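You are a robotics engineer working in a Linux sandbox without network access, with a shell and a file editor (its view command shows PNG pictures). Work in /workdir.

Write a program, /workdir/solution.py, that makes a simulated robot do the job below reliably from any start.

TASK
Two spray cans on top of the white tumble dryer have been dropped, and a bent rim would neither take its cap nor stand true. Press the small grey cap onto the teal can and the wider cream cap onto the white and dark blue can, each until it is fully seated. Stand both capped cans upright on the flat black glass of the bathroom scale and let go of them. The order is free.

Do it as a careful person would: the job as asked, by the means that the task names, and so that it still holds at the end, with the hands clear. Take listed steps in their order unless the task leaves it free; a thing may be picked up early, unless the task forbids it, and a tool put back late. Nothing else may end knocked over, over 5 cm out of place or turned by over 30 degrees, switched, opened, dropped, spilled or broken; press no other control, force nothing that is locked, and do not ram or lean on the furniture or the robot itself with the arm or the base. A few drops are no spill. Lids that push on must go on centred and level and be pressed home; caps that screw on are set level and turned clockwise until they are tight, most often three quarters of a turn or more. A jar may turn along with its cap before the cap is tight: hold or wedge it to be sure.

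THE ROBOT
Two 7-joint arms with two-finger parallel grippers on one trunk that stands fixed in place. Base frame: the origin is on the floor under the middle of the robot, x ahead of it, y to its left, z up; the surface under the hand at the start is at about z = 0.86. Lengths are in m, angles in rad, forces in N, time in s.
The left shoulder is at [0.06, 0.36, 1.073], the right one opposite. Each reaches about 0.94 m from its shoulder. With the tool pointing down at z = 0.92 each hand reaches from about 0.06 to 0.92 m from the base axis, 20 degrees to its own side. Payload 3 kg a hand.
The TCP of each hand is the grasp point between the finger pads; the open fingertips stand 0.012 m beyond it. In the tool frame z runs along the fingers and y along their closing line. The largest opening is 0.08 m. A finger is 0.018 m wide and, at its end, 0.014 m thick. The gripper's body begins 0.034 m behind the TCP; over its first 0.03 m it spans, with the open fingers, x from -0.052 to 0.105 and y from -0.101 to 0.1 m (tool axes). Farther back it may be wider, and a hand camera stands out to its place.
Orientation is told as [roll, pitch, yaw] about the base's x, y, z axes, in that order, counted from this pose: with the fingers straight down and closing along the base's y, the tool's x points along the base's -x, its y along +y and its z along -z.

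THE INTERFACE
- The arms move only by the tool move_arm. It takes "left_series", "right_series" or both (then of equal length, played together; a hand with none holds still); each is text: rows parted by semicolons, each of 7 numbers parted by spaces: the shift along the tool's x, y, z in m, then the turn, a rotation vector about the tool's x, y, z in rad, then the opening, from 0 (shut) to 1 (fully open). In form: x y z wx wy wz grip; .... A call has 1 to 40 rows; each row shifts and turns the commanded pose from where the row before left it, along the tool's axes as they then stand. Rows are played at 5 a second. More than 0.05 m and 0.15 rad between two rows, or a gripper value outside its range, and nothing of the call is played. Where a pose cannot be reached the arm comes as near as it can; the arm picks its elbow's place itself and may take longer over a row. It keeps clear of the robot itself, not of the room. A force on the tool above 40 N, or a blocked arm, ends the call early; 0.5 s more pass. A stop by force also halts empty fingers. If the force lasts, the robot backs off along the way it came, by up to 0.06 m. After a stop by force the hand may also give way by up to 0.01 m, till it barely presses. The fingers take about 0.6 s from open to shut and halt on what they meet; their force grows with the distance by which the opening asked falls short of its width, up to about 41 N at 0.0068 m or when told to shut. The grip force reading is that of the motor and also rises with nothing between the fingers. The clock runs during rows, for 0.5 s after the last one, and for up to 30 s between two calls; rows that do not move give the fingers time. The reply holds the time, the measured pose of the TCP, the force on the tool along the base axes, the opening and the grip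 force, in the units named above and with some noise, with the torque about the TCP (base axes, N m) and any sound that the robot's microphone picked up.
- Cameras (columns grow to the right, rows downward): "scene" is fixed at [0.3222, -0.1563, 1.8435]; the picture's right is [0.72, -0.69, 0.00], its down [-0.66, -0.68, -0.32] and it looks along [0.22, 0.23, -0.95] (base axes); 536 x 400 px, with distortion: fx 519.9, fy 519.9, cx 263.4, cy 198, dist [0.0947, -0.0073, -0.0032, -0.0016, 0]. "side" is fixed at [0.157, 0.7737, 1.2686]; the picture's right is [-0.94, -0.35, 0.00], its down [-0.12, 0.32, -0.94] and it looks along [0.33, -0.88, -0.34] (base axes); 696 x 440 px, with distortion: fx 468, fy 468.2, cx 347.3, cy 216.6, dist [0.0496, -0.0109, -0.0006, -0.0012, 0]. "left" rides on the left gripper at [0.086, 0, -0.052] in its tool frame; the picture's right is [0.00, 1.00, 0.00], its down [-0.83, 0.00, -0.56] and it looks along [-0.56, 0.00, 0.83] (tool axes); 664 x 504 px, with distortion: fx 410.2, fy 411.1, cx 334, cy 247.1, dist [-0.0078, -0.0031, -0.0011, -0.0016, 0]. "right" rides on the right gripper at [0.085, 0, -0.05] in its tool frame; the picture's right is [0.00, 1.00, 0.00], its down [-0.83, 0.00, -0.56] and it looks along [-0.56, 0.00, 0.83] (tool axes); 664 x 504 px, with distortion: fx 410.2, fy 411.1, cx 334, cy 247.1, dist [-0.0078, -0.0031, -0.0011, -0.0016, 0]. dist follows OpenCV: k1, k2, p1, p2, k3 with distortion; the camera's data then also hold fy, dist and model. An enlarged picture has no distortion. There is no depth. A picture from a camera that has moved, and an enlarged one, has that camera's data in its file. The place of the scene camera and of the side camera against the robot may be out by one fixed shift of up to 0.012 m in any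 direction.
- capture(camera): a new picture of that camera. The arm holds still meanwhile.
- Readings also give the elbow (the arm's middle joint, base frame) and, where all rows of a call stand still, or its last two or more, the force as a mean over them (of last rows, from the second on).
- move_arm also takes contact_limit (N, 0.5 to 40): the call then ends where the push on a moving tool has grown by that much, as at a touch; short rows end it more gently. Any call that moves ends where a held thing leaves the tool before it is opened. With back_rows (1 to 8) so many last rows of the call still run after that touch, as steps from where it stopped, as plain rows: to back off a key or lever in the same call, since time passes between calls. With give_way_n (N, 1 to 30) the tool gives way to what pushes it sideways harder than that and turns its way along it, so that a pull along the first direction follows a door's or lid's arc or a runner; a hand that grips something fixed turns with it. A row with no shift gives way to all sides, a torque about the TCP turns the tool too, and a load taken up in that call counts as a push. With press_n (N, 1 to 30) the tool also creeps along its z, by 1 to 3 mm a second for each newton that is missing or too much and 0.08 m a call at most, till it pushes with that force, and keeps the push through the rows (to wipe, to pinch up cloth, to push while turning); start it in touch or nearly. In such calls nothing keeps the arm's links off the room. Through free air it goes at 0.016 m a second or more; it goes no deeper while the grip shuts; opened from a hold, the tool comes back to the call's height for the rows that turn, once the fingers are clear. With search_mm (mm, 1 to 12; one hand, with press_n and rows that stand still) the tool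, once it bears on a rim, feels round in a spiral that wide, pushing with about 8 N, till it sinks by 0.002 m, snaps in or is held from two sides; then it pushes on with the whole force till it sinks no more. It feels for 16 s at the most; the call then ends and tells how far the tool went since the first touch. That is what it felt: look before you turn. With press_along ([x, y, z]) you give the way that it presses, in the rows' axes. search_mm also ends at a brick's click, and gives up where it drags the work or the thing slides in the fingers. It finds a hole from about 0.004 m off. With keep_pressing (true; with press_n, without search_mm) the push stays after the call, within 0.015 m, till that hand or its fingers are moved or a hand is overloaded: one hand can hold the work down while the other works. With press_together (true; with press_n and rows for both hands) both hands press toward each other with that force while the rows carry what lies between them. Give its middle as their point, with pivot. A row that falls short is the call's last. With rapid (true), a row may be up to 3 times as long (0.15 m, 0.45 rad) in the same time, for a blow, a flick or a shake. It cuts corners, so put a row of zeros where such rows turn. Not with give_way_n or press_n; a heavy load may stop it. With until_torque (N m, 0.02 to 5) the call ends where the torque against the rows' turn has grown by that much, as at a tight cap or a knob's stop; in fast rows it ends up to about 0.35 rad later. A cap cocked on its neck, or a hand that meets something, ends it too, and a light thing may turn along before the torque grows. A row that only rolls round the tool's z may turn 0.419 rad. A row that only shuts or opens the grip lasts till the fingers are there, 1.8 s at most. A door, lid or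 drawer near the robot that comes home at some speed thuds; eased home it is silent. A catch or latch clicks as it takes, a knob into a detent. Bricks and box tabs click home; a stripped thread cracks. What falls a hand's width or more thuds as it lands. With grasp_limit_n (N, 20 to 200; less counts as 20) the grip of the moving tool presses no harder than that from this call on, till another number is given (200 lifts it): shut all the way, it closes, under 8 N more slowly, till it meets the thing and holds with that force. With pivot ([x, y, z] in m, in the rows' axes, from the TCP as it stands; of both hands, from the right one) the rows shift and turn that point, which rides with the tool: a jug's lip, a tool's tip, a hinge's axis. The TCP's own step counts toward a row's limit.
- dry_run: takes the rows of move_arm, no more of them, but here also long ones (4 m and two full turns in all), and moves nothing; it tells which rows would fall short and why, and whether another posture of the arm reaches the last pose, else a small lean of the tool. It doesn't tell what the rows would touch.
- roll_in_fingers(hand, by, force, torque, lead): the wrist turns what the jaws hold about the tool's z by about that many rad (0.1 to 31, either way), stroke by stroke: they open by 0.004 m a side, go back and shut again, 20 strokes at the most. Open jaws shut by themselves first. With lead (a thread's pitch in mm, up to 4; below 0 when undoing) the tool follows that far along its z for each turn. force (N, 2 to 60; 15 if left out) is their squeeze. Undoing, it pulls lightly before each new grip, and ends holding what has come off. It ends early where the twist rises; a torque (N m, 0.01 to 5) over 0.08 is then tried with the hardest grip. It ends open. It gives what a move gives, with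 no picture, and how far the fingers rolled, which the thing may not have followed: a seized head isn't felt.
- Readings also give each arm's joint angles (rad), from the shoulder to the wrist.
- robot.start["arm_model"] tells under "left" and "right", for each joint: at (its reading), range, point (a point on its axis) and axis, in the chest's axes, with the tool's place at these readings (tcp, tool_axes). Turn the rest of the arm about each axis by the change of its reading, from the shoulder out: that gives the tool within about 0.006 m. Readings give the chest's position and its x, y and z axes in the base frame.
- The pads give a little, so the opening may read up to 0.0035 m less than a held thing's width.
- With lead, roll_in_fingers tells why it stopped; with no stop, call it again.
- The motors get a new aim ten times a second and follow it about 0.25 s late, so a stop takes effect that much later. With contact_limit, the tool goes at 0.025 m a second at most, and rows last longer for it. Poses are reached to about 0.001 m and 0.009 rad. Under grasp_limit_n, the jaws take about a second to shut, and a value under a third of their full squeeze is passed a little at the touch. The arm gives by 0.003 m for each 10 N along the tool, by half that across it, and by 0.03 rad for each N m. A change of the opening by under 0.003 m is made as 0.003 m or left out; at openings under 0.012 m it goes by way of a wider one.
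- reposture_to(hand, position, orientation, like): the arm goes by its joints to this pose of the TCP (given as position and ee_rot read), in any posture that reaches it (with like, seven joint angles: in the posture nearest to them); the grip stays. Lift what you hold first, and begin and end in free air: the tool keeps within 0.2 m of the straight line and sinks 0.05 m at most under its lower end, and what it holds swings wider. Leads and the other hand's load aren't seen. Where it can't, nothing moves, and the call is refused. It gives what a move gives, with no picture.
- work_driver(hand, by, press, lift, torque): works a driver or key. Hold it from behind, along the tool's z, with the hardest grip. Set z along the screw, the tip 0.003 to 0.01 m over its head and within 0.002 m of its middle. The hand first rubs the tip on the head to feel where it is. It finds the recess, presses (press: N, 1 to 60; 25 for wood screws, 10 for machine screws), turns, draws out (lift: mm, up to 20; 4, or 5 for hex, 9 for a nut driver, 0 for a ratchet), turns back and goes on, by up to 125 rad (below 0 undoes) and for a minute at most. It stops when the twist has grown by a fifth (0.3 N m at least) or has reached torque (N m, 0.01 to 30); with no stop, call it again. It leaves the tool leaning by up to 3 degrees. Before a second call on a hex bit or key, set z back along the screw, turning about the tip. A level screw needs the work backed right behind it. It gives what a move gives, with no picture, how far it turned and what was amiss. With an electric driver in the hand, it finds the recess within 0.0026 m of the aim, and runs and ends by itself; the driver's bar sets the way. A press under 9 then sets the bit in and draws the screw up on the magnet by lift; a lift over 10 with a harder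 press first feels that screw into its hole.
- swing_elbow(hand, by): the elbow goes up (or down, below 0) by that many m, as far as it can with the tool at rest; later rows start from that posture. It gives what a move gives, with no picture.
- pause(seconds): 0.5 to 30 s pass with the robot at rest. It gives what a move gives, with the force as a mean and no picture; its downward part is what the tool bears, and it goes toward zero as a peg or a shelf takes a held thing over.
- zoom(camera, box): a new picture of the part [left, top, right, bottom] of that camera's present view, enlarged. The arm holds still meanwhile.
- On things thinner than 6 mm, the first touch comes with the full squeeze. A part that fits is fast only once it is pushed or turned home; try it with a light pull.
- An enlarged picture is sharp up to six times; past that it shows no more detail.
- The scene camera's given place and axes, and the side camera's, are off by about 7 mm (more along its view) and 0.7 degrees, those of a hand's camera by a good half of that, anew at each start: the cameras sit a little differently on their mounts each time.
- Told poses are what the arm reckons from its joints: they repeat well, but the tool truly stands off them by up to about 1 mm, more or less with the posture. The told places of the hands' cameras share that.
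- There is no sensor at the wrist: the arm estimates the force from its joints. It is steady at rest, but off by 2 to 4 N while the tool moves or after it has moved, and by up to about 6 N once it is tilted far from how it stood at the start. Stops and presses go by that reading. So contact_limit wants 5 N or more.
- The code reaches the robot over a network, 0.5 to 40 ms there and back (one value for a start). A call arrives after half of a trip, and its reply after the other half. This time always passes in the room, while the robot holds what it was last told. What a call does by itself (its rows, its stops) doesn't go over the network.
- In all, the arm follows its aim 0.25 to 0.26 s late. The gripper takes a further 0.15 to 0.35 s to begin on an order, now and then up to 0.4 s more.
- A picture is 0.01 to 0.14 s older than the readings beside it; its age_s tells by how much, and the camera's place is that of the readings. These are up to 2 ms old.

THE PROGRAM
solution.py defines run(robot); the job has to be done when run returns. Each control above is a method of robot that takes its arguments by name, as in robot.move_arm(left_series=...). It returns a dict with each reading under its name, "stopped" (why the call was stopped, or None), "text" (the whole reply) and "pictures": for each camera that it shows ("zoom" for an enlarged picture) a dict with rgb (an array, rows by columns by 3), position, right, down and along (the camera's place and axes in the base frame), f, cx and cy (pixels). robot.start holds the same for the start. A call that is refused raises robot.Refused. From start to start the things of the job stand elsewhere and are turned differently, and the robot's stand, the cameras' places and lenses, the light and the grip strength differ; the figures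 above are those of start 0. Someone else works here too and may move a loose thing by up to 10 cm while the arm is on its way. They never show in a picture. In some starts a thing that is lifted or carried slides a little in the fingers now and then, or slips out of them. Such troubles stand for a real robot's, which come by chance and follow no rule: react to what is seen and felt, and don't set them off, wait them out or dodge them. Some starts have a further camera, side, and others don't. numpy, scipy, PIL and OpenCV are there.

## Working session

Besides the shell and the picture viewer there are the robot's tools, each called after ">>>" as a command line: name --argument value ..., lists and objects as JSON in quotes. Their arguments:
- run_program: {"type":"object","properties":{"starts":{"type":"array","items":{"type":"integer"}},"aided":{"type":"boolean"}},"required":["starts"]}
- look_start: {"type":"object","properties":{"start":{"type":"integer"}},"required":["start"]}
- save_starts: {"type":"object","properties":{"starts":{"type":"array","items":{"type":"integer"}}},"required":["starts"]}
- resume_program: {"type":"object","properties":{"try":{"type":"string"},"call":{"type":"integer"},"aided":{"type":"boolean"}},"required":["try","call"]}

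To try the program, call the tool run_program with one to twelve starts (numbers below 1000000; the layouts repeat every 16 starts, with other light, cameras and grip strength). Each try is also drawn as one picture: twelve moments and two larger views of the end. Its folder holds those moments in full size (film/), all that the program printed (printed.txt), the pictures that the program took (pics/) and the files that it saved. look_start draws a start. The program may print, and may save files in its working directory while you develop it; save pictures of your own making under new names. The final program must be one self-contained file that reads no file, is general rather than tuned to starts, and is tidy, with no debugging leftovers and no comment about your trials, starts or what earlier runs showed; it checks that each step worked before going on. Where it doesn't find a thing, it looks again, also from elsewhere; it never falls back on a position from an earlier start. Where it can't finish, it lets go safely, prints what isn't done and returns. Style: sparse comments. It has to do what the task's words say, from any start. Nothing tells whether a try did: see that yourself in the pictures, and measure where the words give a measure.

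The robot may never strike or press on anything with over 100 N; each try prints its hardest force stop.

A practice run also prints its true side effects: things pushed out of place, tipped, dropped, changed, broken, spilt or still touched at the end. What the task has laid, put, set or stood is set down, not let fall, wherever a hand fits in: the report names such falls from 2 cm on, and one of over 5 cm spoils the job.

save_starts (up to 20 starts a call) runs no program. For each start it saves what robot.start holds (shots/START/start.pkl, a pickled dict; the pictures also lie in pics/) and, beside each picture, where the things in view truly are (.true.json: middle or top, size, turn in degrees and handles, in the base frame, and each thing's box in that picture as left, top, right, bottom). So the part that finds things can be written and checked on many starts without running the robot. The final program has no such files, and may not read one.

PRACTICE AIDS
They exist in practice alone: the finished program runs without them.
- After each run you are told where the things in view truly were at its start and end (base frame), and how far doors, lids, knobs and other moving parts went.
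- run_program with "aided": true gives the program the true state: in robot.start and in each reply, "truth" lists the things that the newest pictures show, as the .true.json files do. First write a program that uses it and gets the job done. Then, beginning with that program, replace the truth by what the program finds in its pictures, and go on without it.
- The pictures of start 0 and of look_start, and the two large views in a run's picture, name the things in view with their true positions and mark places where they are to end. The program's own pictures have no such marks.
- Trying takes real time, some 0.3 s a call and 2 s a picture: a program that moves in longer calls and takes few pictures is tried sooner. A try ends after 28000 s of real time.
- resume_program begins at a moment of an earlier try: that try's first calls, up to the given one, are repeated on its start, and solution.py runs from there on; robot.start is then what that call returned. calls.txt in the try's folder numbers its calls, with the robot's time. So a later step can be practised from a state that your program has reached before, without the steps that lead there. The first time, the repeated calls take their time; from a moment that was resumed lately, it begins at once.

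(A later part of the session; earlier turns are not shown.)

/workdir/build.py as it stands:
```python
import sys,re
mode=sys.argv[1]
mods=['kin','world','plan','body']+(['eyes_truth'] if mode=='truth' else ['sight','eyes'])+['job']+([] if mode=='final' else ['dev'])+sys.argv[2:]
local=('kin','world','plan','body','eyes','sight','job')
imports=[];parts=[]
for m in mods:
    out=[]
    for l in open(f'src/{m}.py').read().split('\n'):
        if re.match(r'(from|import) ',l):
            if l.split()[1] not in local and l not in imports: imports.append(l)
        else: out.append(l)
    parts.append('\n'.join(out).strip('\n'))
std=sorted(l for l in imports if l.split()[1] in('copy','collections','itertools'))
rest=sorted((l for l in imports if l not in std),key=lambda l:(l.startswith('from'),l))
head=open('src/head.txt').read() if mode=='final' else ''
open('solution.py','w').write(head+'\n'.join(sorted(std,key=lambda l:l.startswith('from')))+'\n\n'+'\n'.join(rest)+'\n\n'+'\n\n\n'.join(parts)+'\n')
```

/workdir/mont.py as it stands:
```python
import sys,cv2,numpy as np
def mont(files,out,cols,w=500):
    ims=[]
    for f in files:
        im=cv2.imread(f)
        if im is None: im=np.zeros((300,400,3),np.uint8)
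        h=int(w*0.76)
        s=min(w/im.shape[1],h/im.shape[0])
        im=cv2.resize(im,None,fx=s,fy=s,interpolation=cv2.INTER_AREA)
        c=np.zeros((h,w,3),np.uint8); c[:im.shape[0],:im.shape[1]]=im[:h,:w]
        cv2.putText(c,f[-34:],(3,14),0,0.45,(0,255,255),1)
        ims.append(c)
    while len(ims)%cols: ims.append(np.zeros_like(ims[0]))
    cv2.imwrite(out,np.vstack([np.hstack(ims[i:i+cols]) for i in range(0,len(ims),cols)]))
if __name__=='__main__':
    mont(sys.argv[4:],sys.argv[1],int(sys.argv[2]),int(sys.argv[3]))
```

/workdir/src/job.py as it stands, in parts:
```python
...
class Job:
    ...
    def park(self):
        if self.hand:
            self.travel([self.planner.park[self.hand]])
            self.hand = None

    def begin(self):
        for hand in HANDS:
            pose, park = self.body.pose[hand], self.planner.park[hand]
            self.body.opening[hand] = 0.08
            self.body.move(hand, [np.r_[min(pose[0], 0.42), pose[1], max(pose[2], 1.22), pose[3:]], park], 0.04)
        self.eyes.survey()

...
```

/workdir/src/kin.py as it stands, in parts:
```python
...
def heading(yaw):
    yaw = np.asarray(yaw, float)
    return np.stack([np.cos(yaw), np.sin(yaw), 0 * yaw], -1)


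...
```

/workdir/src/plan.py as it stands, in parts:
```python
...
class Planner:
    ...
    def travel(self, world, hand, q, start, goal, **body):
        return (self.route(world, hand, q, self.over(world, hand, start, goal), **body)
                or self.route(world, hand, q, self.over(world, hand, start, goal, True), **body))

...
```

>>> run_program --starts '[104,105,106,107,108,109,110,111]' --aided true

```text
start 104: the program ran to its end; ended at 133 s after 84 calls; force stops 0; side effects: none; picture: runs/008_start104/film.png
truly, at the start (base frame, m): air freshener bottle middle [0.42, 0.128, 0.94], turned 155.0 degrees; bathroom scale pan top [0.612, 0.282, 0.874], turned 90.0 degrees; air freshener can middle [0.598, -0.105, 0.947], turned 111.0 degrees; air freshener nozzle middle [0.42, 0.128, 1.041], slid to -0.0 (shut 0.0, open 0.004); air freshener cap middle [0.47, -0.12, 0.87], turned 90.0 degrees; softener bottle middle [0.807, 0.13, 1.526], turned -96.0 degrees; bathroom scale middle [0.63, 0.282, 0.862], turned 90.0 degrees
truly, at the end (base frame, m): air freshener bottle middle [0.556, 0.202, 0.964], turned 170.0 degrees; bathroom scale pan top [0.612, 0.282, 0.874], turned 90.0 degrees; air freshener can middle [0.665, 0.202, 0.971], turned 107.0 degrees; laundry tongs middle [0.361, -0.424, 0.875], turned 90.0 degrees
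truly, parts that move: air freshener nozzle slides from 0 (shut) to 4 (open) mm: -0 at the start, -0 to -0 on the way, -0 at the end; tumble dryer program dial turns from 0 (shut) to 315 (open) degrees: -0 at the start, -0 to -0 on the way, -0 at the end; tumble dryer power button slides from 0 (shut) to 2 (open) mm: -0 at the start, -0 to -0 on the way, -0 at the end; tumble dryer water tank slides from 0 (shut) to 200 (open) mm: 0 at the start, 0 to 0 on the way, 0 at the end; tumble dryer start button slides from 0 (shut) to 2 (open) mm: -0 at the start, -0 to -0 on the way, -0 at the end
held off grey cap [-0.0002  0.0004 -0.0066] 0

start 105: the program ran to its end; ended at 125 s after 82 calls; force stops 0; side effects: none; picture: runs/008_start105/film.png
truly, at the start (base frame, m): air freshener bottle middle [0.529, -0.118, 0.94], turned 63.0 degrees; bathroom scale pan top [0.524, 0.24, 0.874], turned 90.0 degrees; air freshener can middle [0.518, 0.034, 0.947], turned 110.0 degrees; air freshener nozzle middle [0.529, -0.118, 1.041], slid to -0.0 (shut 0.0, open 0.004); air freshener cap middle [0.42, -0.12, 0.87], turned 90.0 degrees; bathroom scale middle [0.542, 0.24, 0.862], turned 90.0 degrees; laundry tongs middle [0.311, -0.424, 0.875], turned 90.0 degrees; lid middle [0.642, 0.01, 0.876], turned 90.0 degrees
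truly, at the end (base frame, m): air freshener bottle middle [0.466, 0.16, 0.964], turned 73.0 degrees; bathroom scale pan top [0.524, 0.24, 0.874], turned 90.0 degrees; air freshener can middle [0.577, 0.16, 0.971], turned 110.0 degrees; ironing press lid middle [0.672, -0.6, 1.165], turned to 61.7 degrees (shut 0.0, open 62.0); laundry tongs middle [0.311, -0.424, 0.875], turned 90.0 degrees
truly, parts that move: air freshener nozzle slides from 0 (shut) to 4 (open) mm: -0 at the start, -0 to -0 on the way, -0 at the end; ironing press lid turns from 0 (shut) to 62 (open) degrees: 61.7 at the start, 61.7 to 61.7 on the way, 61.7 at the end; tumble dryer start button slides from 0 (shut) to 2 (open) mm: -0 at the start, -0 to -0 on the way, -0 at the end; tumble dryer power button slides from 0 (shut) to 2 (open) mm: -0 at the start, -0 to -0 on the way, -0 at the end; tumble dryer program dial turns from 0 (shut) to 315 (open) degrees: -0 at the start, -0 to -0 on the way, -0 at the end; tumble dryer water tank slides from 0 (shut) to 200 (open) mm: 0 at the start, 0 to 0 on the way, 0 at the end

start 106: the program ran to its end; ended at 70 s after 46 calls; force stops 0; side effects: polish aerosol tipped; polish aerosol was dropped, not set down; picture: runs/008_start106/film.png
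truly, at the start (base frame, m): air freshener bottle middle [0.456, 0.129, 0.94], turned 48.0 degrees; bathroom scale pan top [0.562, 0.334, 0.874], turned 90.0 degrees; air freshener can middle [0.799, -0.08, 0.947], turned 5.0 degrees; air freshener nozzle middle [0.456, 0.129, 1.041], slid to -0.0 (shut 0.0, open 0.004); wash booster bottle middle [0.762, -0.129, 1.516], turned -88.0 degrees; soap flakes jar middle [0.755, -0.231, 1.47], turned -85.0 degrees; bathroom scale middle [0.58, 0.334, 0.862], turned 90.0 degrees; air freshener cap middle [0.42, -0.07, 0.87], turned 90.0 degrees; lid middle [0.68, 0.104, 0.876], turned 90.0 degrees
truly, at the end (base frame, m): air freshener bottle middle [0.456, 0.129, 0.94], turned 48.0 degrees; bathroom scale pan top [0.562, 0.334, 0.874], turned 90.0 degrees; air freshener can middle [0.594, 0.214, 0.902], turned 13.0 degrees; ironing press lid middle [0.672, -0.55, 1.165], turned to 61.7 degrees (shut 0.0, open 62.0); laundry tongs middle [0.31, -0.374, 0.875], turned 90.0 degrees; linen napkin middle [0.596, -0.546, 0.971], its own corners [[0.711, -0.675, 0.971], [0.72, -0.441, 0.972], [0.498, -0.426, 0.971], [0.488, -0.661, 0.972]], 100% lying open
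truly, parts that move: air freshener nozzle slides from 0 (shut) to 4 (open) mm: -0 at the start, -0 to -0 on the way, -0 at the end; ironing press lid turns from 0 (shut) to 62 (open) degrees: 61.7 at the start, 61.7 to 61.7 on the way, 61.7 at the end; tumble dryer program dial turns from 0 (shut) to 315 (open) degrees: -0 at the start, -0 to -0 on the way, -0 at the end; tumble dryer power button slides from 0 (shut) to 2 (open) mm: -0 at the start, -0 to -0 on the way, -0 at the end; tumble dryer water tank slides from 0 (shut) to 200 (open) mm: 0 at the start, 0 to 0 on the way, 0 at the end; tumble dryer start button slides from 0 (shut) to 2 (open) mm: -0 at the start, -0 to -0 on the way, -0 at the end
trouble: stopped in row 28 (right hand): the held thing left the tool; the commanded pose is now the measured one

start 107: the program ran to its end; ended at 137 s after 83 calls; force stops 0; side effects: none; picture: runs/008_start107/film.png
truly, at the start (base frame, m): air freshener bottle middle [0.604, -0.024, 0.94], turned -69.0 degrees; bathroom scale pan top [0.743, 0.29, 0.874], turned 90.0 degrees; air freshener can middle [0.708, -0.005, 0.947], turned 92.0 degrees; air freshener nozzle middle [0.604, -0.024, 1.041], slid to -0.0 (shut 0.0, open 0.004); wash booster bottle middle [0.812, -0.129, 1.516], turned -88.0 degrees; ironing press lid middle [0.722, -0.55, 1.165], turned to 61.7 degrees (shut 0.0, open 62.0); hand wash bottle middle [0.808, -0.023, 1.495], turned -82.0 degrees; air freshener cap middle [0.47, -0.07, 0.87], turned 90.0 degrees; linen napkin middle [0.646, -0.546, 0.971], its own corners [[0.761, -0.675, 0.971], [0.77, -0.441, 0.972], [0.548, -0.426, 0.971], [0.538, -0.661, 0.972]], 100% lying open; tumble dryer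 water tank middle [0.418, 0.348, 0.768], slid to 0.0 (shut 0.0, open 0.2); bathroom scale middle [0.761, 0.29, 0.862], turned 90.0 degrees; laundry tongs middle [0.36, -0.374, 0.875], turned 90.0 degrees
truly, at the end (base frame, m): air freshener bottle middle [0.687, 0.37, 0.964], turned -34.0 degrees; bathroom scale pan top [0.743, 0.29, 0.874], turned 90.0 degrees; air freshener can middle [0.684, 0.21, 0.971], turned 107.0 degrees; laundry tongs middle [0.36, -0.374, 0.875], turned 90.0 degrees; ironing press lid middle [0.722, -0.55, 1.165], turned to 61.7 degrees (shut 0.0, open 62.0)
truly, parts that move: air freshener nozzle slides from 0 (shut) to 4 (open) mm: -0 at the start, -0 to -0 on the way, -0 at the end; ironing press lid turns from 0 (shut) to 62 (open) degrees: 61.7 at the start, 61.7 to 61.7 on the way, 61.7 at the end; tumble dryer water tank slides from 0 (shut) to 200 (open) mm: 0 at the start, 0 to 0 on the way, 0 at the end; tumble dryer start button slides from 0 (shut) to 2 (open) mm: -0 at the start, -0 to -0 on the way, -0 at the end; tumble dryer power button slides from 0 (shut) to 2 (open) mm: -0 at the start, -0 to -0 on the way, -0 at the end; tumble dryer program dial turns from 0 (shut) to 315 (open) degrees: -0 at the start, -0 to -0 on the way, -0 at the end
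held off cream cap [-0.0024 -0.0006 -0.0001] 0

start 108: the program ran to its end; ended at 121 s after 82 calls; force stops 0; side effects: none; picture: runs/008_start108/film.png
truly, at the start (base frame, m): air freshener bottle middle [0.392, -0.041, 0.94], turned 159.0 degrees; bathroom scale pan top [0.612, 0.176, 0.874], turned 90.0 degrees; air freshener can middle [0.5, -0.049, 0.947], turned 148.0 degrees; air freshener nozzle middle [0.392, -0.041, 1.041], slid to -0.0 (shut 0.0, open 0.004); ironing press lid middle [0.722, -0.6, 1.165], turned to 61.7 degrees (shut 0.0, open 62.0); air freshener cap middle [0.47, -0.12, 0.87], turned 90.0 degrees; bathroom scale middle [0.63, 0.176, 0.862], turned 90.0 degrees; linen napkin middle [0.646, -0.596, 0.971], its own corners [[0.761, -0.725, 0.971], [0.77, -0.491, 0.972], [0.548, -0.476, 0.971], [0.538, -0.711, 0.972]], 100% lying open; laundry tongs middle [0.36, -0.424, 0.875], turned 90.0 degrees; lid middle [0.73, -0.054, 0.876], turned 90.0 degrees
truly, at the end (base frame, m): air freshener bottle middle [0.555, 0.097, 0.964], turned 166.0 degrees; bathroom scale pan top [0.612, 0.176, 0.874], turned 90.0 degrees; air freshener can middle [0.665, 0.097, 0.971], turned 150.0 degrees; laundry tongs middle [0.36, -0.424, 0.875], turned 90.0 degrees
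truly, parts that move: air freshener nozzle slides from 0 (shut) to 4 (open) mm: -0 at the start, -0 to -0 on the way, -0 at the end; ironing press lid turns from 0 (shut) to 62 (open) degrees: 61.7 at the start, 61.7 to 61.7 on the way, 61.7 at the end; tumble dryer power button slides from 0 (shut) to 2 (open) mm: -0 at the start, -0 to -0 on the way, -0 at the end; tumble dryer start button slides from 0 (shut) to 2 (open) mm: -0 at the start, -0 to -0 on the way, -0 at the end; tumble dryer program dial turns from 0 (shut) to 315 (open) degrees: -0 at the start, -0 to -0 on the way, -0 at the end; tumble dryer water tank slides from 0 (shut) to 200 (open) mm: 0 at the start, 0 to 0 on the way, 0 at the end

start 109: the program ran to its end; ended at 126 s after 83 calls; force stops 0; side effects: none; picture: runs/008_start109/film.png
truly, at the start (base frame, m): air freshener bottle middle [0.486, -0.013, 0.94], turned -76.0 degrees; bathroom scale pan top [0.7, 0.24, 0.874], turned 90.0 degrees; air freshener can middle [0.652, -0.072, 0.947], turned -82.0 degrees; air freshener nozzle middle [0.486, -0.013, 1.041], slid to -0.0 (shut 0.0, open 0.004); softener bottle middle [0.855, 0.221, 1.526], turned -98.0 degrees; air freshener cap middle [0.52, -0.12, 0.87], turned 90.0 degrees; softener bottle middle [0.857, 0.129, 1.526], turned -96.0 degrees; soap flakes jar middle [0.855, -0.281, 1.47], turned -85.0 degrees; bathroom scale middle [0.718, 0.24, 0.862], turned 90.0 degrees; wash booster bottle middle [0.862, -0.179, 1.516], turned -88.0 degrees; citric acid jar middle [0.856, -0.402, 1.47], turned -93.0 degrees; laundry tongs middle [0.41, -0.424, 0.875], turned 90.0 degrees; ironing press lid middle [0.772, -0.6, 1.165], turned to 61.7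 degrees (shut 0.0, open 62.0); hand wash bottle middle [0.858, -0.073, 1.495], turned -82.0 degrees; white vinegar bottle middle [0.861, 0.03, 1.526], turned -96.0 degrees
truly, at the end (base frame, m): air freshener bottle middle [0.643, 0.24, 0.964], turned -61.0 degrees; bathroom scale pan top [0.7, 0.24, 0.874], turned 90.0 degrees; air freshener can middle [0.697, 0.159, 0.971], turned -79.0 degrees; laundry tongs middle [0.41, -0.424, 0.875], turned 90.0 degrees
truly, parts that move: air freshener nozzle slides from 0 (shut) to 4 (open) mm: -0 at the start, -0 to -0 on the way, -0 at the end; ironing press lid turns from 0 (shut) to 62 (open) degrees: 61.7 at the start, 61.7 to 61.7 on the way, 61.7 at the end; tumble dryer power button slides from 0 (shut) to 2 (open) mm: -0 at the start, -0 to -0 on the way, -0 at the end; tumble dryer start button slides from 0 (shut) to 2 (open) mm: -0 at the start, -0 to -0 on the way, -0 at the end; tumble dryer program dial turns from 0 (shut) to 315 (open) degrees: -0 at the start, -0 to -0 on the way, -0 at the end; tumble dryer water tank slides from 0 (shut) to 200 (open) mm: 0 at the start, 0 to 0 on the way, 0 at the end

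start 110: the program ran to its end; ended at 118 s after 81 calls; force stops 0; side effects: none; picture: runs/008_start110/film.png
truly, at the start (base frame, m): air freshener bottle middle [0.427, 0.009, 0.94], turned 175.0 degrees; bathroom scale pan top [0.492, 0.29, 0.874], turned 90.0 degrees; air freshener can middle [0.713, -0.066, 0.947], turned -10.0 degrees; air freshener nozzle middle [0.427, 0.009, 1.041], slid to -0.0 (shut 0.0, open 0.004); bathroom scale middle [0.51, 0.29, 0.862], turned 90.0 degrees; air freshener cap middle [0.47, -0.07, 0.87], turned 90.0 degrees; lid middle [0.61, 0.06, 0.876], turned 90.0 degrees; laundry tongs middle [0.36, -0.374, 0.875], turned 90.0 degrees; soap flakes jar middle [0.805, -0.231, 1.47], turned -85.0 degrees; tumble dryer water tank middle [0.418, 0.348, 0.768], slid to 0.0 (shut 0.0, open 0.2); softener bottle middle [0.805, 0.271, 1.526], turned -98.0 degrees; softener bottle middle [0.807, 0.179, 1.526], turned -96.0 degrees; tumble dryer program dial middle [0.336, 0.165, 0.776], turned to -0.0 degrees (shut 0.0, open 315.0)
truly, at the end (base frame, m): air freshener bottle middle [0.435, 0.209, 0.964], turned -178.0 degrees; bathroom scale pan top [0.492, 0.29, 0.874], turned 90.0 degrees; air freshener can middle [0.544, 0.209, 0.971], turned -14.0 degrees; laundry tongs middle [0.36, -0.374, 0.875], turned 90.0 degrees; air freshener cap middle [0.435, 0.209, 1.067], turned 162.0 degrees; air freshener nozzle middle [0.435, 0.209, 1.065], slid to -0.0 (shut 0.0, open 0.004); ironing press lid middle [0.722, -0.55, 1.165], turned to 61.7 degrees (shut 0.0, open 62.0)
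truly, parts that move: air freshener nozzle slides from 0 (shut) to 4 (open) mm: -0 at the start, -0 to -0 on the way, -0 at the end; tumble dryer water tank slides from 0 (shut) to 200 (open) mm: 0 at the start, 0 to 0 on the way, 0 at the end; tumble dryer program dial turns from 0 (shut) to 315 (open) degrees: -0 at the start, -0 to -0 on the way, -0 at the end; ironing press lid turns from 0 (shut) to 62 (open) degrees: 61.7 at the start, 61.7 to 61.7 on the way, 61.7 at the end; tumble dryer start button slides from 0 (shut) to 2 (open) mm: -0 at the start, -0 to -0 on the way, -0 at the end; tumble dryer power button slides from 0 (shut) to 2 (open) mm: -0 at the start, -0 to -0 on the way, -0 at the end

start 111: the program ran to its end; ended at 131 s after 82 calls; force stops 0; side effects: none; picture: runs/008_start111/film.png
truly, at the start (base frame, m): air freshener bottle middle [0.529, 0.019, 0.94], turned 179.0 degrees; bathroom scale pan top [0.714, 0.29, 0.874], turned 90.0 degrees; air freshener can middle [0.607, -0.003, 0.947], turned -85.0 degrees; air freshener nozzle middle [0.529, 0.019, 1.041], slid to -0.0 (shut 0.0, open 0.004); ironing press lid middle [0.672, -0.55, 1.165], turned to 61.7 degrees (shut 0.0, open 62.0); air freshener cap middle [0.42, -0.07, 0.87], turned 90.0 degrees; linen napkin middle [0.596, -0.546, 0.971], its own corners [[0.711, -0.675, 0.971], [0.72, -0.441, 0.972], [0.498, -0.426, 0.971], [0.488, -0.661, 0.972]], 100% lying open; wash booster bottle middle [0.762, -0.129, 1.516], turned -88.0 degrees; white vinegar bottle middle [0.761, 0.08, 1.526], turned -96.0 degrees; hand wash bottle middle [0.758, -0.023, 1.495], turned -82.0 degrees; bathroom scale middle [0.732, 0.29, 0.862], turned 90.0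 degrees; laundry tongs middle [0.31, -0.374, 0.875], turned 90.0 degrees; ironing press middle [0.63, -0.55, 0.945], turned -90.0 degrees
truly, at the end (base frame, m): air freshener bottle middle [0.658, 0.371, 0.964], turned -144.0 degrees; bathroom scale pan top [0.714, 0.29, 0.874], turned 90.0 degrees; air freshener can middle [0.657, 0.209, 0.971], turned -66.0 degrees; ironing press lid middle [0.672, -0.55, 1.165], turned to 61.7 degrees (shut 0.0, open 62.0); laundry tongs middle [0.31, -0.374, 0.875], turned 90.0 degrees; air freshener cap middle [0.658, 0.371, 1.067], turned 88.0 degrees; air freshener nozzle middle [0.658, 0.371, 1.065], slid to -0.0 (shut 0.0, open 0.004); linen napkin middle [0.596, -0.546, 0.971], its own corners [[0.711, -0.675, 0.971], [0.72, -0.441, 0.972], [0.498, -0.426, 0.971], [0.488, -0.661, 0.972]], 100% lying open
truly, parts that move: air freshener nozzle slides from 0 (shut) to 4 (open) mm: -0 at the start, -0 to -0 on the way, -0 at the end; ironing press lid turns from 0 (shut) to 62 (open) degrees: 61.7 at the start, 61.7 to 61.7 on the way, 61.7 at the end; tumble dryer start button slides from 0 (shut) to 2 (open) mm: -0 at the start, -0 to -0 on the way, -0 at the end; tumble dryer power button slides from 0 (shut) to 2 (open) mm: -0 at the start, -0 to -0 on the way, -0 at the end; tumble dryer program dial turns from 0 (shut) to 315 (open) degrees: -0 at the start, -0 to -0 on the way, -0 at the end; tumble dryer water tank slides from 0 (shut) to 200 (open) mm: 0 at the start, 0 to 0 on the way, 0 at the end
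held off cream cap [ 0.0003 -0.001  -0.0017] 0
```

```bash
cd /workdir && sed -n 14,40p runs/008_start106/trace.txt | cut -c1-260; sed -n 3,14p runs/008_start107/trace.txt | cut -c1-50; grep -n -A12 "STEP ('cream" runs/008_start107/trace.txt | cut -c1-200; python3 mont.py m.png 3 600 $(ls runs/008_start106/pics/*.png | tail -11 | head -6)
```

```text
24 cap/let_go/fingers r 42.3 [0.7985, -0.0801, 1.0493] [0.0, 0.61, 2.98] F [1.4, -1.3, -0.7] g 0.0798 0.0 q [0.5, 0.6, -0.2, 1.5, -0.4, 0.6, -2.3] 
25 cap/let_go/move r 44.0 [0.7989, -0.0805, 1.0946] [0.0, 0.61, 2.99] F [1.6, -0.7, -1.0] g 0.0798 0.1 q [0.5, 0.5, -0.1, 1.5, -0.4, 0.7, -2.3] 
STEP ('blue can', 'right', -35, [0.799, -0.08, 1.05, 2.982, -0.611], [0.615, 0.254, 1.074, 3.196, -0.611], np.float64(2.8))
28 take/travel/move r 46.0 [0.7718, -0.075, 1.1096] [0.0, 0.62, 2.98] F [1.5, -1.7, -1.8] g 0.0798 0.2 q [0.5, 0.4, -0.1, 1.6, -0.4, 0.7, -2.3] 
31 take/move r 47.5 [0.799, -0.0795, 1.0857] [0.0, 0.62, 2.98] F [0.2, -1.8, -0.8] g 0.0798 0.1 q [0.5, 0.5, -0.1, 1.5, -0.4, 0.7, -2.3] 
32 take/feel r 50.0 [0.799, -0.0799, 1.0497] [0.0, 0.62, 2.98] F [1.8, -1.7, -1.4] g 0.0798 0.1 q [0.5, 0.6, -0.1, 1.5, -0.4, 0.6, -2.3] 
33 <module>/take/fingers r 51.6 [0.7989, -0.08, 1.0499] [-0.0, 0.61, 2.98] F [1.2, -1.8, -1.8] g 0.0567 35.2 q [0.5, 0.6, -0.1, 1.5, -0.4, 0.6, -2.3] 
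34 shift/move r 53.4 [0.7992, -0.0799, 1.065] [-0.0, 0.61, 2.98] F [2.2, -1.5, -2.2] g 0.0561 32.4 q [0.5, 0.5, -0.1, 1.5, -0.4, 0.6, -2.3] 
35 shift/bring/move r 59.5 [0.6243, 0.2369, 1.0891] [0.01, 0.61, -3.1] F [1.7, -2.6, -0.6] g 0.0 25.9 q [0.9, 0.7, -0.0, 1.1, -0.5, 0.9, -2.1] ['heard: thud', 'stopped in row 28 (right hand): the held thing left the tool; the commanded pose is now th']
40 _run_code/<module>/fingers r 61.1 [0.624, 0.2372, 1.0894] [0.01, 0.61, -3.09] F [1.4, -2.5, -0.9] g 0.0798 0.1 q [0.9, 0.7, -0.0, 1.1, -0.5, 0.9, -2.1] 
41 move r 62.4 [0.6246, 0.2369, 1.1196] [-0.0, 0.61, -3.1] F [0.8, -1.5, -1.3] g 0.0798 0.1 q [0.9, 0.7, -0.0, 1.1, -0.5, 1.0, -2.1] 
42 park/travel/move r 69.5 [0.3292, -0.3994, 1.3006] [-0.0, -0.35, 0.85] F [0.0, -0.6, 0.0] g 0.0798 0.0 q [0.3, -1.1, -0.3, 2.3, -0.1, 1.6, -0.7] 
cpu 5 s
STEP ('grey cap', 'right', 0, [0.47, -0.07, 0.875,
7 take/travel/move r 13.1 [0.4698, -0.0701, 1.0855
10 take/travel/move r 15.3 [0.4676, -0.077, 0.9341
13 take/move r 16.8 [0.4701, -0.0704, 0.9104] [0.0
14 take/feel r 19.3 [0.4705, -0.0702, 0.8744] [0.0
15 <module>/take/fingers r 20.4 [0.4705, -0.0702, 
16 cap/bring/move r 24.9 [0.618, -0.0092, 1.0915] 
19 cap/move r 26.4 [0.6043, -0.0239, 1.086] [-0.0,
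20 cap/move r 28.1 [0.6035, -0.0243, 1.0605] [0.0,
22 cap/feel r 30.9 [0.6045, -0.0235, 1.0484] [0.0,
23 cap/press r 32.4 [0.6045, -0.0235, 1.0481] [-0.
24 cap/press r 34.0 [0.6051, -0.0236, 1.0471] [-0.
28:STEP ('cream cap', 'left', -35, [0.861, 0.06, 0.886, -3.758, -0.611], [0.708, -0.005, 1.05, -3.653, -0.611], np.float64(4.0))
29-43 take/travel/move l 77.1 [0.8141, 0.0898, 1.0888] [0.0, 0.53, 2.88] F [-1.3, -0.2, -0.5] g 0.0779 0.0 q [0.1, 0.6, 0.3, 1.4, -0.3, 0.7, -2.9] 
30-44 take/travel/move l 78.6 [0.8618, 0.0612, 1.0846] [0.0, 0.61, 2.52] F [-0.8, -0.2, -0.3] g 0.0779 0.0 q [0.0, 0.8, 0.5, 1.1, -0.2, 0.7, -3.3] 
31-47 take/travel/move l 80.8 [0.8387, 0.0761, 0.9458] [0.0, 0.61, 2.53] F [-1.2, -0.1, 1.4] g 0.0779 0.1 q [-0.0, 0.9, 0.4, 1.4, -0.3, 0.4, -3.3] 
32-50 take/move l 82.5 [0.8612, 0.061, 0.9212] [0.0, 0.61, 2.53] F [-0.2, 0.4, 0.3] g 0.0779 0.1 q [0.1, 1.0, 0.4, 1.2, -0.3, 0.4, -3.3] 
33-51 take/feel l 85.0 [0.8617, 0.0598, 0.8858] [0.0, 0.61, 2.53] F [-1.4, -0.6, 1.8] g 0.0779 0.1 q [0.1, 1.1, 0.4, 1.2, -0.3, 0.4, -3.3] 
34-52 <module>/take/fingers l 86.6 [0.8612, 0.0607, 0.887] [-0.0, 0.61, 2.52] F [-0.2, -0.6, 2.6] g 0.0515 29.2 q [0.1, 1.1, 0.4, 1.2, -0.3, 0.4, -3.3] 
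35-53 cap/bring/move l 91.1 [0.6552, 0.0247, 1.0981] [-0.0, 0.61, 2.63] F [0.0, 0.5, 0.5] g 0.0515 28.7 q [0.0, 0.2, 0.5, 2.0, -0.2, 0.3, -3.0] 
36-56 cap/move l 93.2 [0.7098, -0.005, 1.094] [-0.01, 0.61, 2.63] F [-1.5, 0.3, -0.3] g 0.0515 29.0 q [0.1, 0.4, 0.5, 1.8, -0.3, 0.4, -2.9] 
37-57 cap/move l 94.9 [0.7098, -0.0051, 1.0649] [0.0, 0.6, 2.64] F [-1.7, 0.9, 1.0] g 0.0558 28.9 q [0.1, 0.4, 0.4, 1.8, -0.4, 0.4, -2.9] 
38-59 cap/feel l 98.0 [0.7103, -0.0044, 1.0516] [0.0, 0.61, 2.64] F [-0.3, -0.6, 0.4] g 0.0558 29.5 q [0.1, 0.4, 0.4, 1.8, -0.4, 0.3, -2.9] ['stopped in row 13 (left hand): the force on the tool chang
39-60 cap/press l 99.6 [0.7098, -0.0048, 1.0512] [-0.01, 0.62, 2.63] F [-0.6, 0.1, 14.0] g 0.0558 28.9 q [0.1, 0.4, 0.4, 1.8, -0.4, 0.3, -2.9] 
40-61 cap/press l 101.1 [0.7099, -0.0046, 1.0504] [0.0, 0.62, 2.63] F [-0.5, 0.7, 21.7] g 0.0558 29.3 q [0.1, 0.4, 0.4, 1.8, -0.4, 0.3, -2.9] ['heard: snap']
```

View /workdir/m.png

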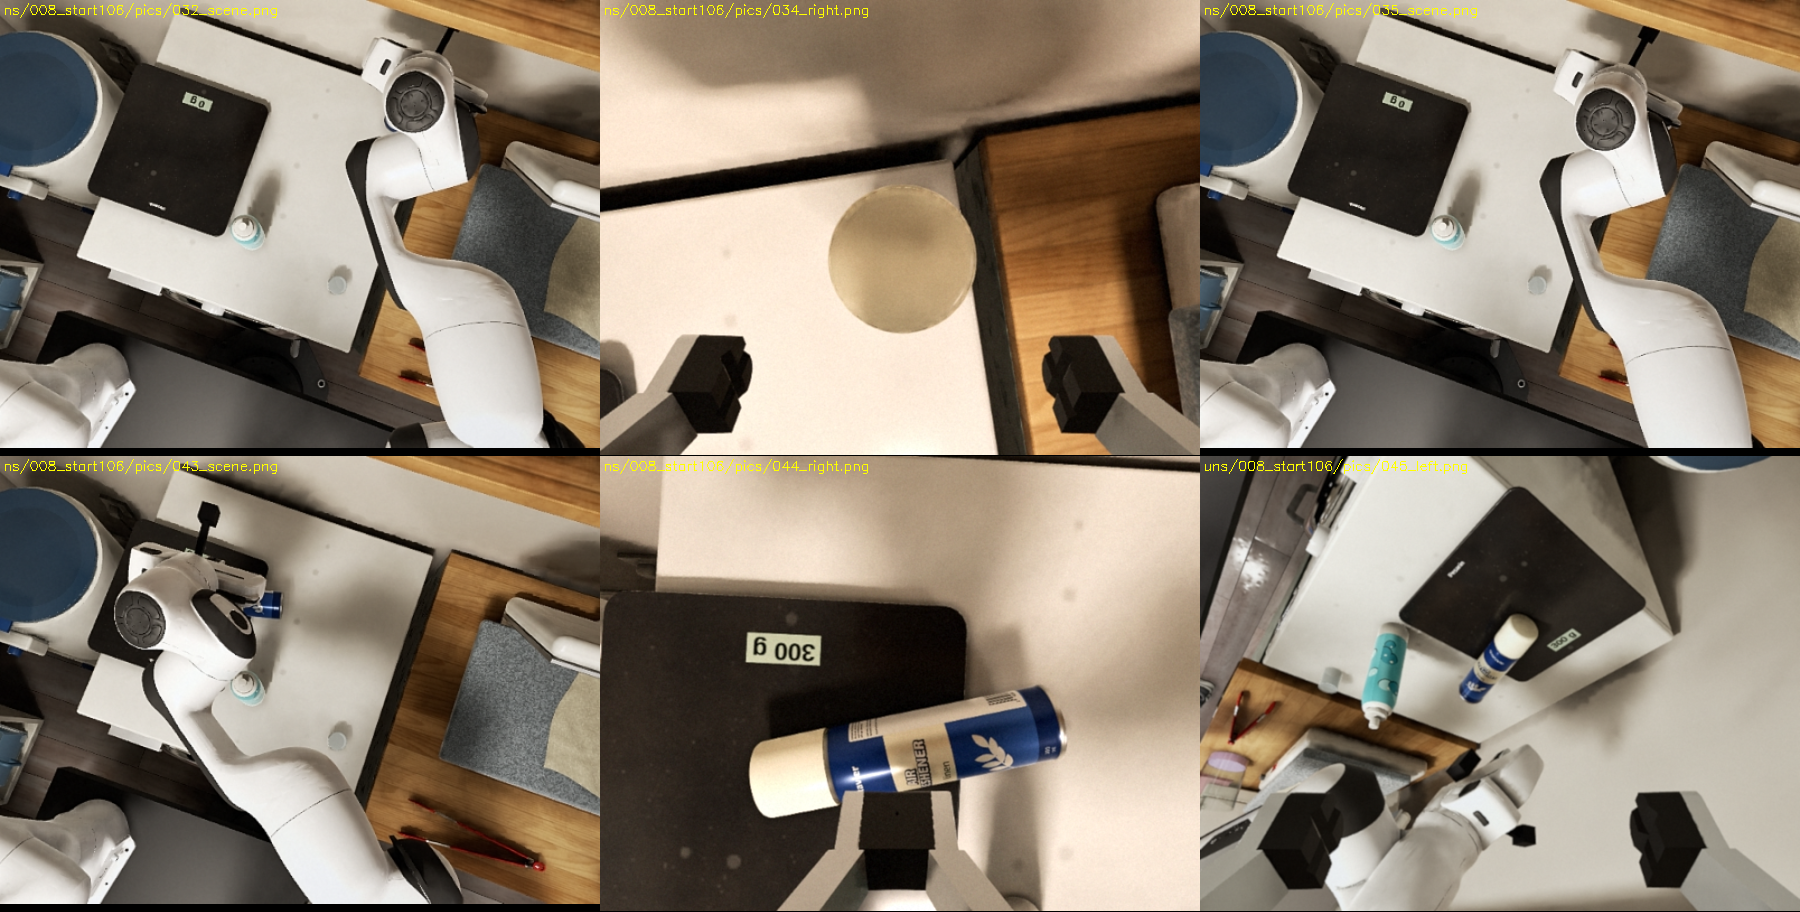

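```bash
cd /workdir && ls runs/008_start106/film; sed -n 33,37p runs/008_start106/calls.txt | cut -c1-2600; python3 mont.py m.png 3 600 $(ls runs/008_start106/film/* | sed -n 8,13p)
```

```text
00_0s.png
01_7s.png
02_18s.png
03_23s.png
04_23s.png
05_33s.png
06_39s.png
07_46s.png
08_52s.png
09_59s.png
10_69s.png
11_70s.png
33 51.6 s move_arm
34 53.4 s move_arm
35 59.5 s move_arm
36 59.5 s capture
37 59.5 s capture
```

View /workdir/m.png

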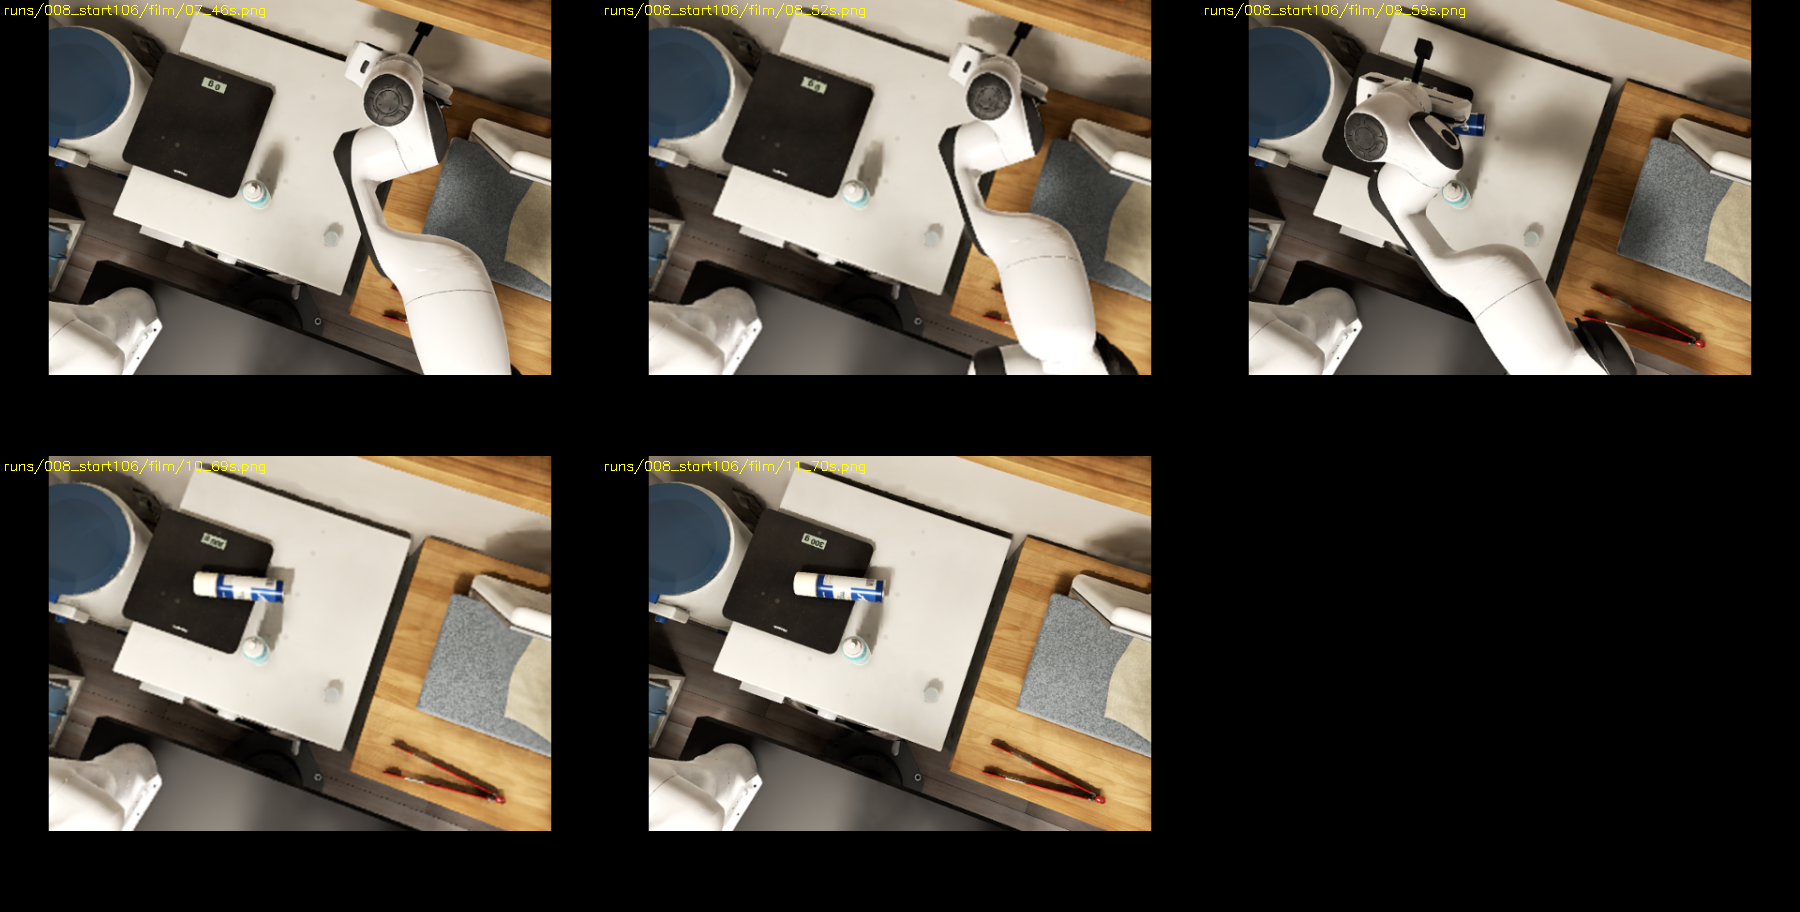

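```bash
cd /workdir && cat > solution.py <<'E'
import numpy as np
from scipy.spatial.transform import Rotation as Rot
D=np.diag([-1.,1,-1])
def run(robot):
    rep=robot.start
    def show(rep):
        t=[t for t in robot.capture(camera='right')['truth'] if t['name'] in('air freshener can','lid')]
        print(rep['time_s'],rep['right_position'],rep['right_finger_gap'],rep['right_grasp_force'],rep['right_force'],[(x['centre'],x['tilt']) for x in t],rep.get('stopped'))
    show(rep)
    R=Rot.from_euler('xyz',rep['right_ee_rot']).as_matrix()@D
    def mv(d,n):
        row=' '.join('%.5f'%v for v in np.array(d)@R/n)+' 0 0 0 0'
        r=robot.move_arm(right_series=';'.join([row]*n)); show(r)
    mv([0,0,.015],5)
    for k in range(5): mv([-.02,.035,0.004],3)
E
```

```text
(no output)
```

>>> resume_program --try "008_start106" --call 33 --aided true

```text
start 106: the program ran to its end; ended at 59 s after 13 calls; force stops 0; side effects: polish aerosol/cap is still touched; picture: runs/009_start106/film.png
truly, at the start (base frame, m): air freshener bottle middle [0.456, 0.129, 0.94], turned 48.0 degrees; bathroom scale pan top [0.562, 0.334, 0.874], turned 90.0 degrees; air freshener can middle [0.799, -0.08, 0.947], turned 5.0 degrees; air freshener nozzle middle [0.456, 0.129, 1.041], slid to -0.0 (shut 0.0, open 0.004); wash booster bottle middle [0.762, -0.129, 1.516], turned -88.0 degrees; soap flakes jar middle [0.755, -0.231, 1.47], turned -85.0 degrees; bathroom scale middle [0.58, 0.334, 0.862], turned 90.0 degrees; air freshener cap middle [0.42, -0.07, 0.87], turned 90.0 degrees; lid middle [0.68, 0.104, 0.876], turned 90.0 degrees
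truly, at the end (base frame, m): air freshener bottle middle [0.456, 0.129, 0.94], turned 48.0 degrees; bathroom scale pan top [0.562, 0.334, 0.874], turned 90.0 degrees; air freshener can middle [0.699, 0.094, 0.967], turned 5.0 degrees; lid middle [0.699, 0.094, 1.059], turned 60.0 degrees; air freshener nozzle middle [0.456, 0.129, 1.041], slid to -0.0 (shut 0.0, open 0.004); bathroom scale middle [0.58, 0.334, 0.862], turned 90.0 degrees; air freshener cap middle [0.42, -0.07, 0.87], turned 90.0 degrees
truly, parts that move: air freshener nozzle slides from 0 (shut) to 4 (open) mm: -0 at the start, -0 to -0 on the way, -0 at the end; ironing press lid turns from 0 (shut) to 62 (open) degrees: 61.7 at the start, 61.7 to 61.7 on the way, 61.7 at the end; tumble dryer program dial turns from 0 (shut) to 315 (open) degrees: -0 at the start, -0 to -0 on the way, -0 at the end; tumble dryer power button slides from 0 (shut) to 2 (open) mm: -0 at the start, -0 to -0 on the way, -0 at the end; tumble dryer water tank slides from 0 (shut) to 200 (open) mm: 0 at the start, 0 to 0 on the way, 0 at the end
51.6 [0.799, -0.0799, 1.0498] 0.0567 35.1 [1.2, -1.8, -1.8] [([0.799, -0.08, 0.948], 0), ([0.799, -0.08, 1.04], 0)] None
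53.2 [0.7994, -0.0801, 1.0646] 0.0561 32.3 [1.8, -1.6, -1.9] [([0.799, -0.08, 0.948], 0), ([0.799, -0.079, 1.04], 0)] None
54.5 [0.7792, -0.0446, 1.0684] 0.0561 32.7 [1.9, -1.5, -4.9] [([0.779, -0.045, 0.951], 0), ([0.779, -0.044, 1.043], 0)] None
55.6 [0.759, -0.0103, 1.0719] 0.0561 32.7 [0.8, -3.0, -4.3] [([0.759, -0.01, 0.955], 0), ([0.759, -0.01, 1.047], 0)] None
56.7 [0.739, 0.0246, 1.0755] 0.0561 32.7 [0.3, -2.8, -4.8] [([0.738, 0.024, 0.959], 0), ([0.739, 0.025, 1.051], 0)] None
57.8 [0.7188, 0.0592, 1.0794] 0.0561 33.0 [0.3, -2.0, -5.4] [([0.719, 0.059, 0.962], 0), ([0.719, 0.06, 1.054], 0)] None
58.9 [0.6993, 0.0942, 1.0838] 0.0561 32.7 [2.8, -1.9, -3.9] [([0.699, 0.094, 0.967], 0), ([0.699, 0.094, 1.059], 0)] None
```

```bash
cd /workdir && cat > slides.py <<'E'
import glob,re,sys
for f in sorted(sum([glob.glob(p+'*/trace.txt') for p in sys.argv[1:]],[])):
    out=[];name=None
    for l in open(f):
        if l.startswith('STEP ('): m=re.match(r"STEP \('(.*?)', '(.*?)', (-?\d+)",l); name=m.group(1)[:1]+m.group(1)[-3:]+m.group(3); continue
        m=re.match(r'\d+ (\S+) \w [\d.]+ \[(.*?)\].* g ([\d.]+) ([\d.]+)',l)
        if not m: continue
        z=float(m.group(2).split(',')[2])
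        if m.group(1).endswith('take/fingers'): z0=z; F=m.group(4)
        if m.group(1).endswith('set_down/feel'): zs=z
        if m.group(1).endswith('set_down/let_go/fingers'): out.append('%s %.1f'%(name,1000*(z-z0-0.024)))
        if m.group(1).endswith('cap/feel'): out.append('%s %.1f'%(name,1000*(z-z0-(0.1724 if name[0]=='g' else 0.164))))
    print(f.split('/')[1],F,'N',' | '.join(out[:6]))
E
python3 slides.py runs/006 runs/007 runs/008
```

```text
006_start12 21.1 N ccap0 0.7 | bcan0 0.1 | gcap-25 1.2 | tcan0 0.1
006_start3 25.0 N gcap0 1.3 | tcan15 0.0
007_start100 35.2 N gcap0 0.9 | tcan0 0.3 | ccap15 0.8 | bcan15 0.2
007_start101 31.1 N gcap0 1.6 | tcan15 0.2 | ccap-45 0.7 | bcan-25 0.3
007_start102 37.8 N ccap-35 0.6 | bcan-35 0.3 | gcap15 1.2 | tcan0 0.4
007_start103 37.0 N ccap0 0.8 | bcan0 0.2 | gcap0 9.9 | gcap0 9.8 | gcap0 9.7 | gcap0 9.8
007_start96 41.4 N ccap-35 0.7 | bcan-35 -0.2 | gcap0 1.5 | tcan0 0.2
007_start97 28.1 N gcap-15 1.5 | tcan0 -0.1 | ccap15 1.0 | bcan0 0.4
007_start98 22.0 N gcap0 1.6 | tcan0 0.2 | ccap15 0.8 | bcan15 0.2
007_start99 35.0 N ccap-35 0.7 | bcan-25 0.1 | gcap0 1.1 | tcan15 8.1
008_start104 33.7 N ccap0 0.8 | bcan0 0.2 | gcap0 8.0 | tcan0 0.1
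008_start105 22.3 N gcap15 1.2 | tcan0 0.3 | ccap-15 0.7 | bcan0 0.1
008_start106 35.2 N ccap-35 0.8
008_start107 28.8 N gcap0 1.4 | tcan15 0.1 | ccap-35 0.6 | bcan15 0.4
008_start108 29.9 N ccap0 0.9 | bcan0 0.2 | gcap-25 1.4 | tcan0 0.1
008_start109 39.4 N ccap15 0.7 | bcan0 0.2 | gcap0 1.4 | tcan0 0.2
008_start110 29.6 N gcap-25 1.5 | tcan0 -0.1 | ccap15 1.0 | bcan15 0.0
008_start111 28.3 N gcap0 1.5 | tcan15 0.4 | ccap-45 2.4 | bcan15 0.1
```

```bash
cd /workdir && cat > src/h_zoom.py <<'E'
def _harness(job,spy):
    def proj(P,X):
        d=np.array(X)-P['position']; z=d@P['along']; x=d@P['right']/z; y=d@P['down']/z
        k1,k2,p1,p2,k3=P['dist']; r=x*x+y*y; g=1+k1*r+k2*r*r
        return P['cx']+P['f']*x*g,P['cy']+P['fy']*y*g
    def zoom(cam,X,k):
        P=spy.capture(camera=cam)['pictures'][cam]; u,v=proj(P,X); h,w=P['rgb'].shape[:2]
        u=np.clip(u,w/2/k,w-w/2/k); v=np.clip(v,h/2/k,h-h/2/k)
        spy.zoom(camera=cam,box=[int(u-w/2/k),int(v-h/2/k),int(u+w/2/k),int(v+h/2/k)])
    def work():
        job.begin(); w=job.world; job.hand='right'
        spy.zoom(camera='right',box=[20,340,230,500])
        for n in ('teal can','blue can'):
            f=w.places[n].foot; yaw=0.9; spy.tag=n
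            job.travel([np.r_[f[:2]-0.13*heading(yaw)[:2],1.12,yaw,0.7]])
            zoom('right',f+[0,0,.172],2.6)
            zoom('side',f+[0,0,.1],3.2)
        job.park()
    job.work=work
E
python3 build.py truth h_zoom
```

```text
(no output)
```

>>> run_program --starts '[104]' --aided true

```text
start 104: the program ran to its end; ended at 18 s after 18 calls; force stops 0; side effects: none; picture: runs/010_start104/film.png
truly, at the start (base frame, m): air freshener bottle middle [0.42, 0.128, 0.94], turned 155.0 degrees; bathroom scale pan top [0.612, 0.282, 0.874], turned 90.0 degrees; air freshener can middle [0.598, -0.105, 0.947], turned 111.0 degrees; air freshener nozzle middle [0.42, 0.128, 1.041], slid to -0.0 (shut 0.0, open 0.004); air freshener cap middle [0.47, -0.12, 0.87], turned 90.0 degrees; softener bottle middle [0.807, 0.13, 1.526], turned -96.0 degrees; bathroom scale middle [0.63, 0.282, 0.862], turned 90.0 degrees
truly, at the end (base frame, m): air freshener bottle middle [0.42, 0.128, 0.94], turned 155.0 degrees; bathroom scale pan top [0.612, 0.282, 0.874], turned 90.0 degrees; air freshener can middle [0.598, -0.105, 0.947], turned 111.0 degrees; laundry tongs middle [0.361, -0.424, 0.875], turned 90.0 degrees
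truly, parts that move: air freshener nozzle slides from 0 (shut) to 4 (open) mm: -0 at the start, -0 to -0 on the way, -0 at the end; tumble dryer program dial turns from 0 (shut) to 315 (open) degrees: -0 at the start, -0 to -0 on the way, -0 at the end; tumble dryer power button slides from 0 (shut) to 2 (open) mm: -0 at the start, -0 to -0 on the way, -0 at the end; tumble dryer start button slides from 0 (shut) to 2 (open) mm: -0 at the start, -0 to -0 on the way, -0 at the end; ironing press lid turns from 0 (shut) to 62 (open) degrees: 61.7 at the start, 61.7 to 61.7 on the way, 61.7 at the end
```

```bash
cd /workdir && python3 mont.py m.png 3 664 runs/010_start104/pics/*zoom*.png
```

```text
(no output)
```

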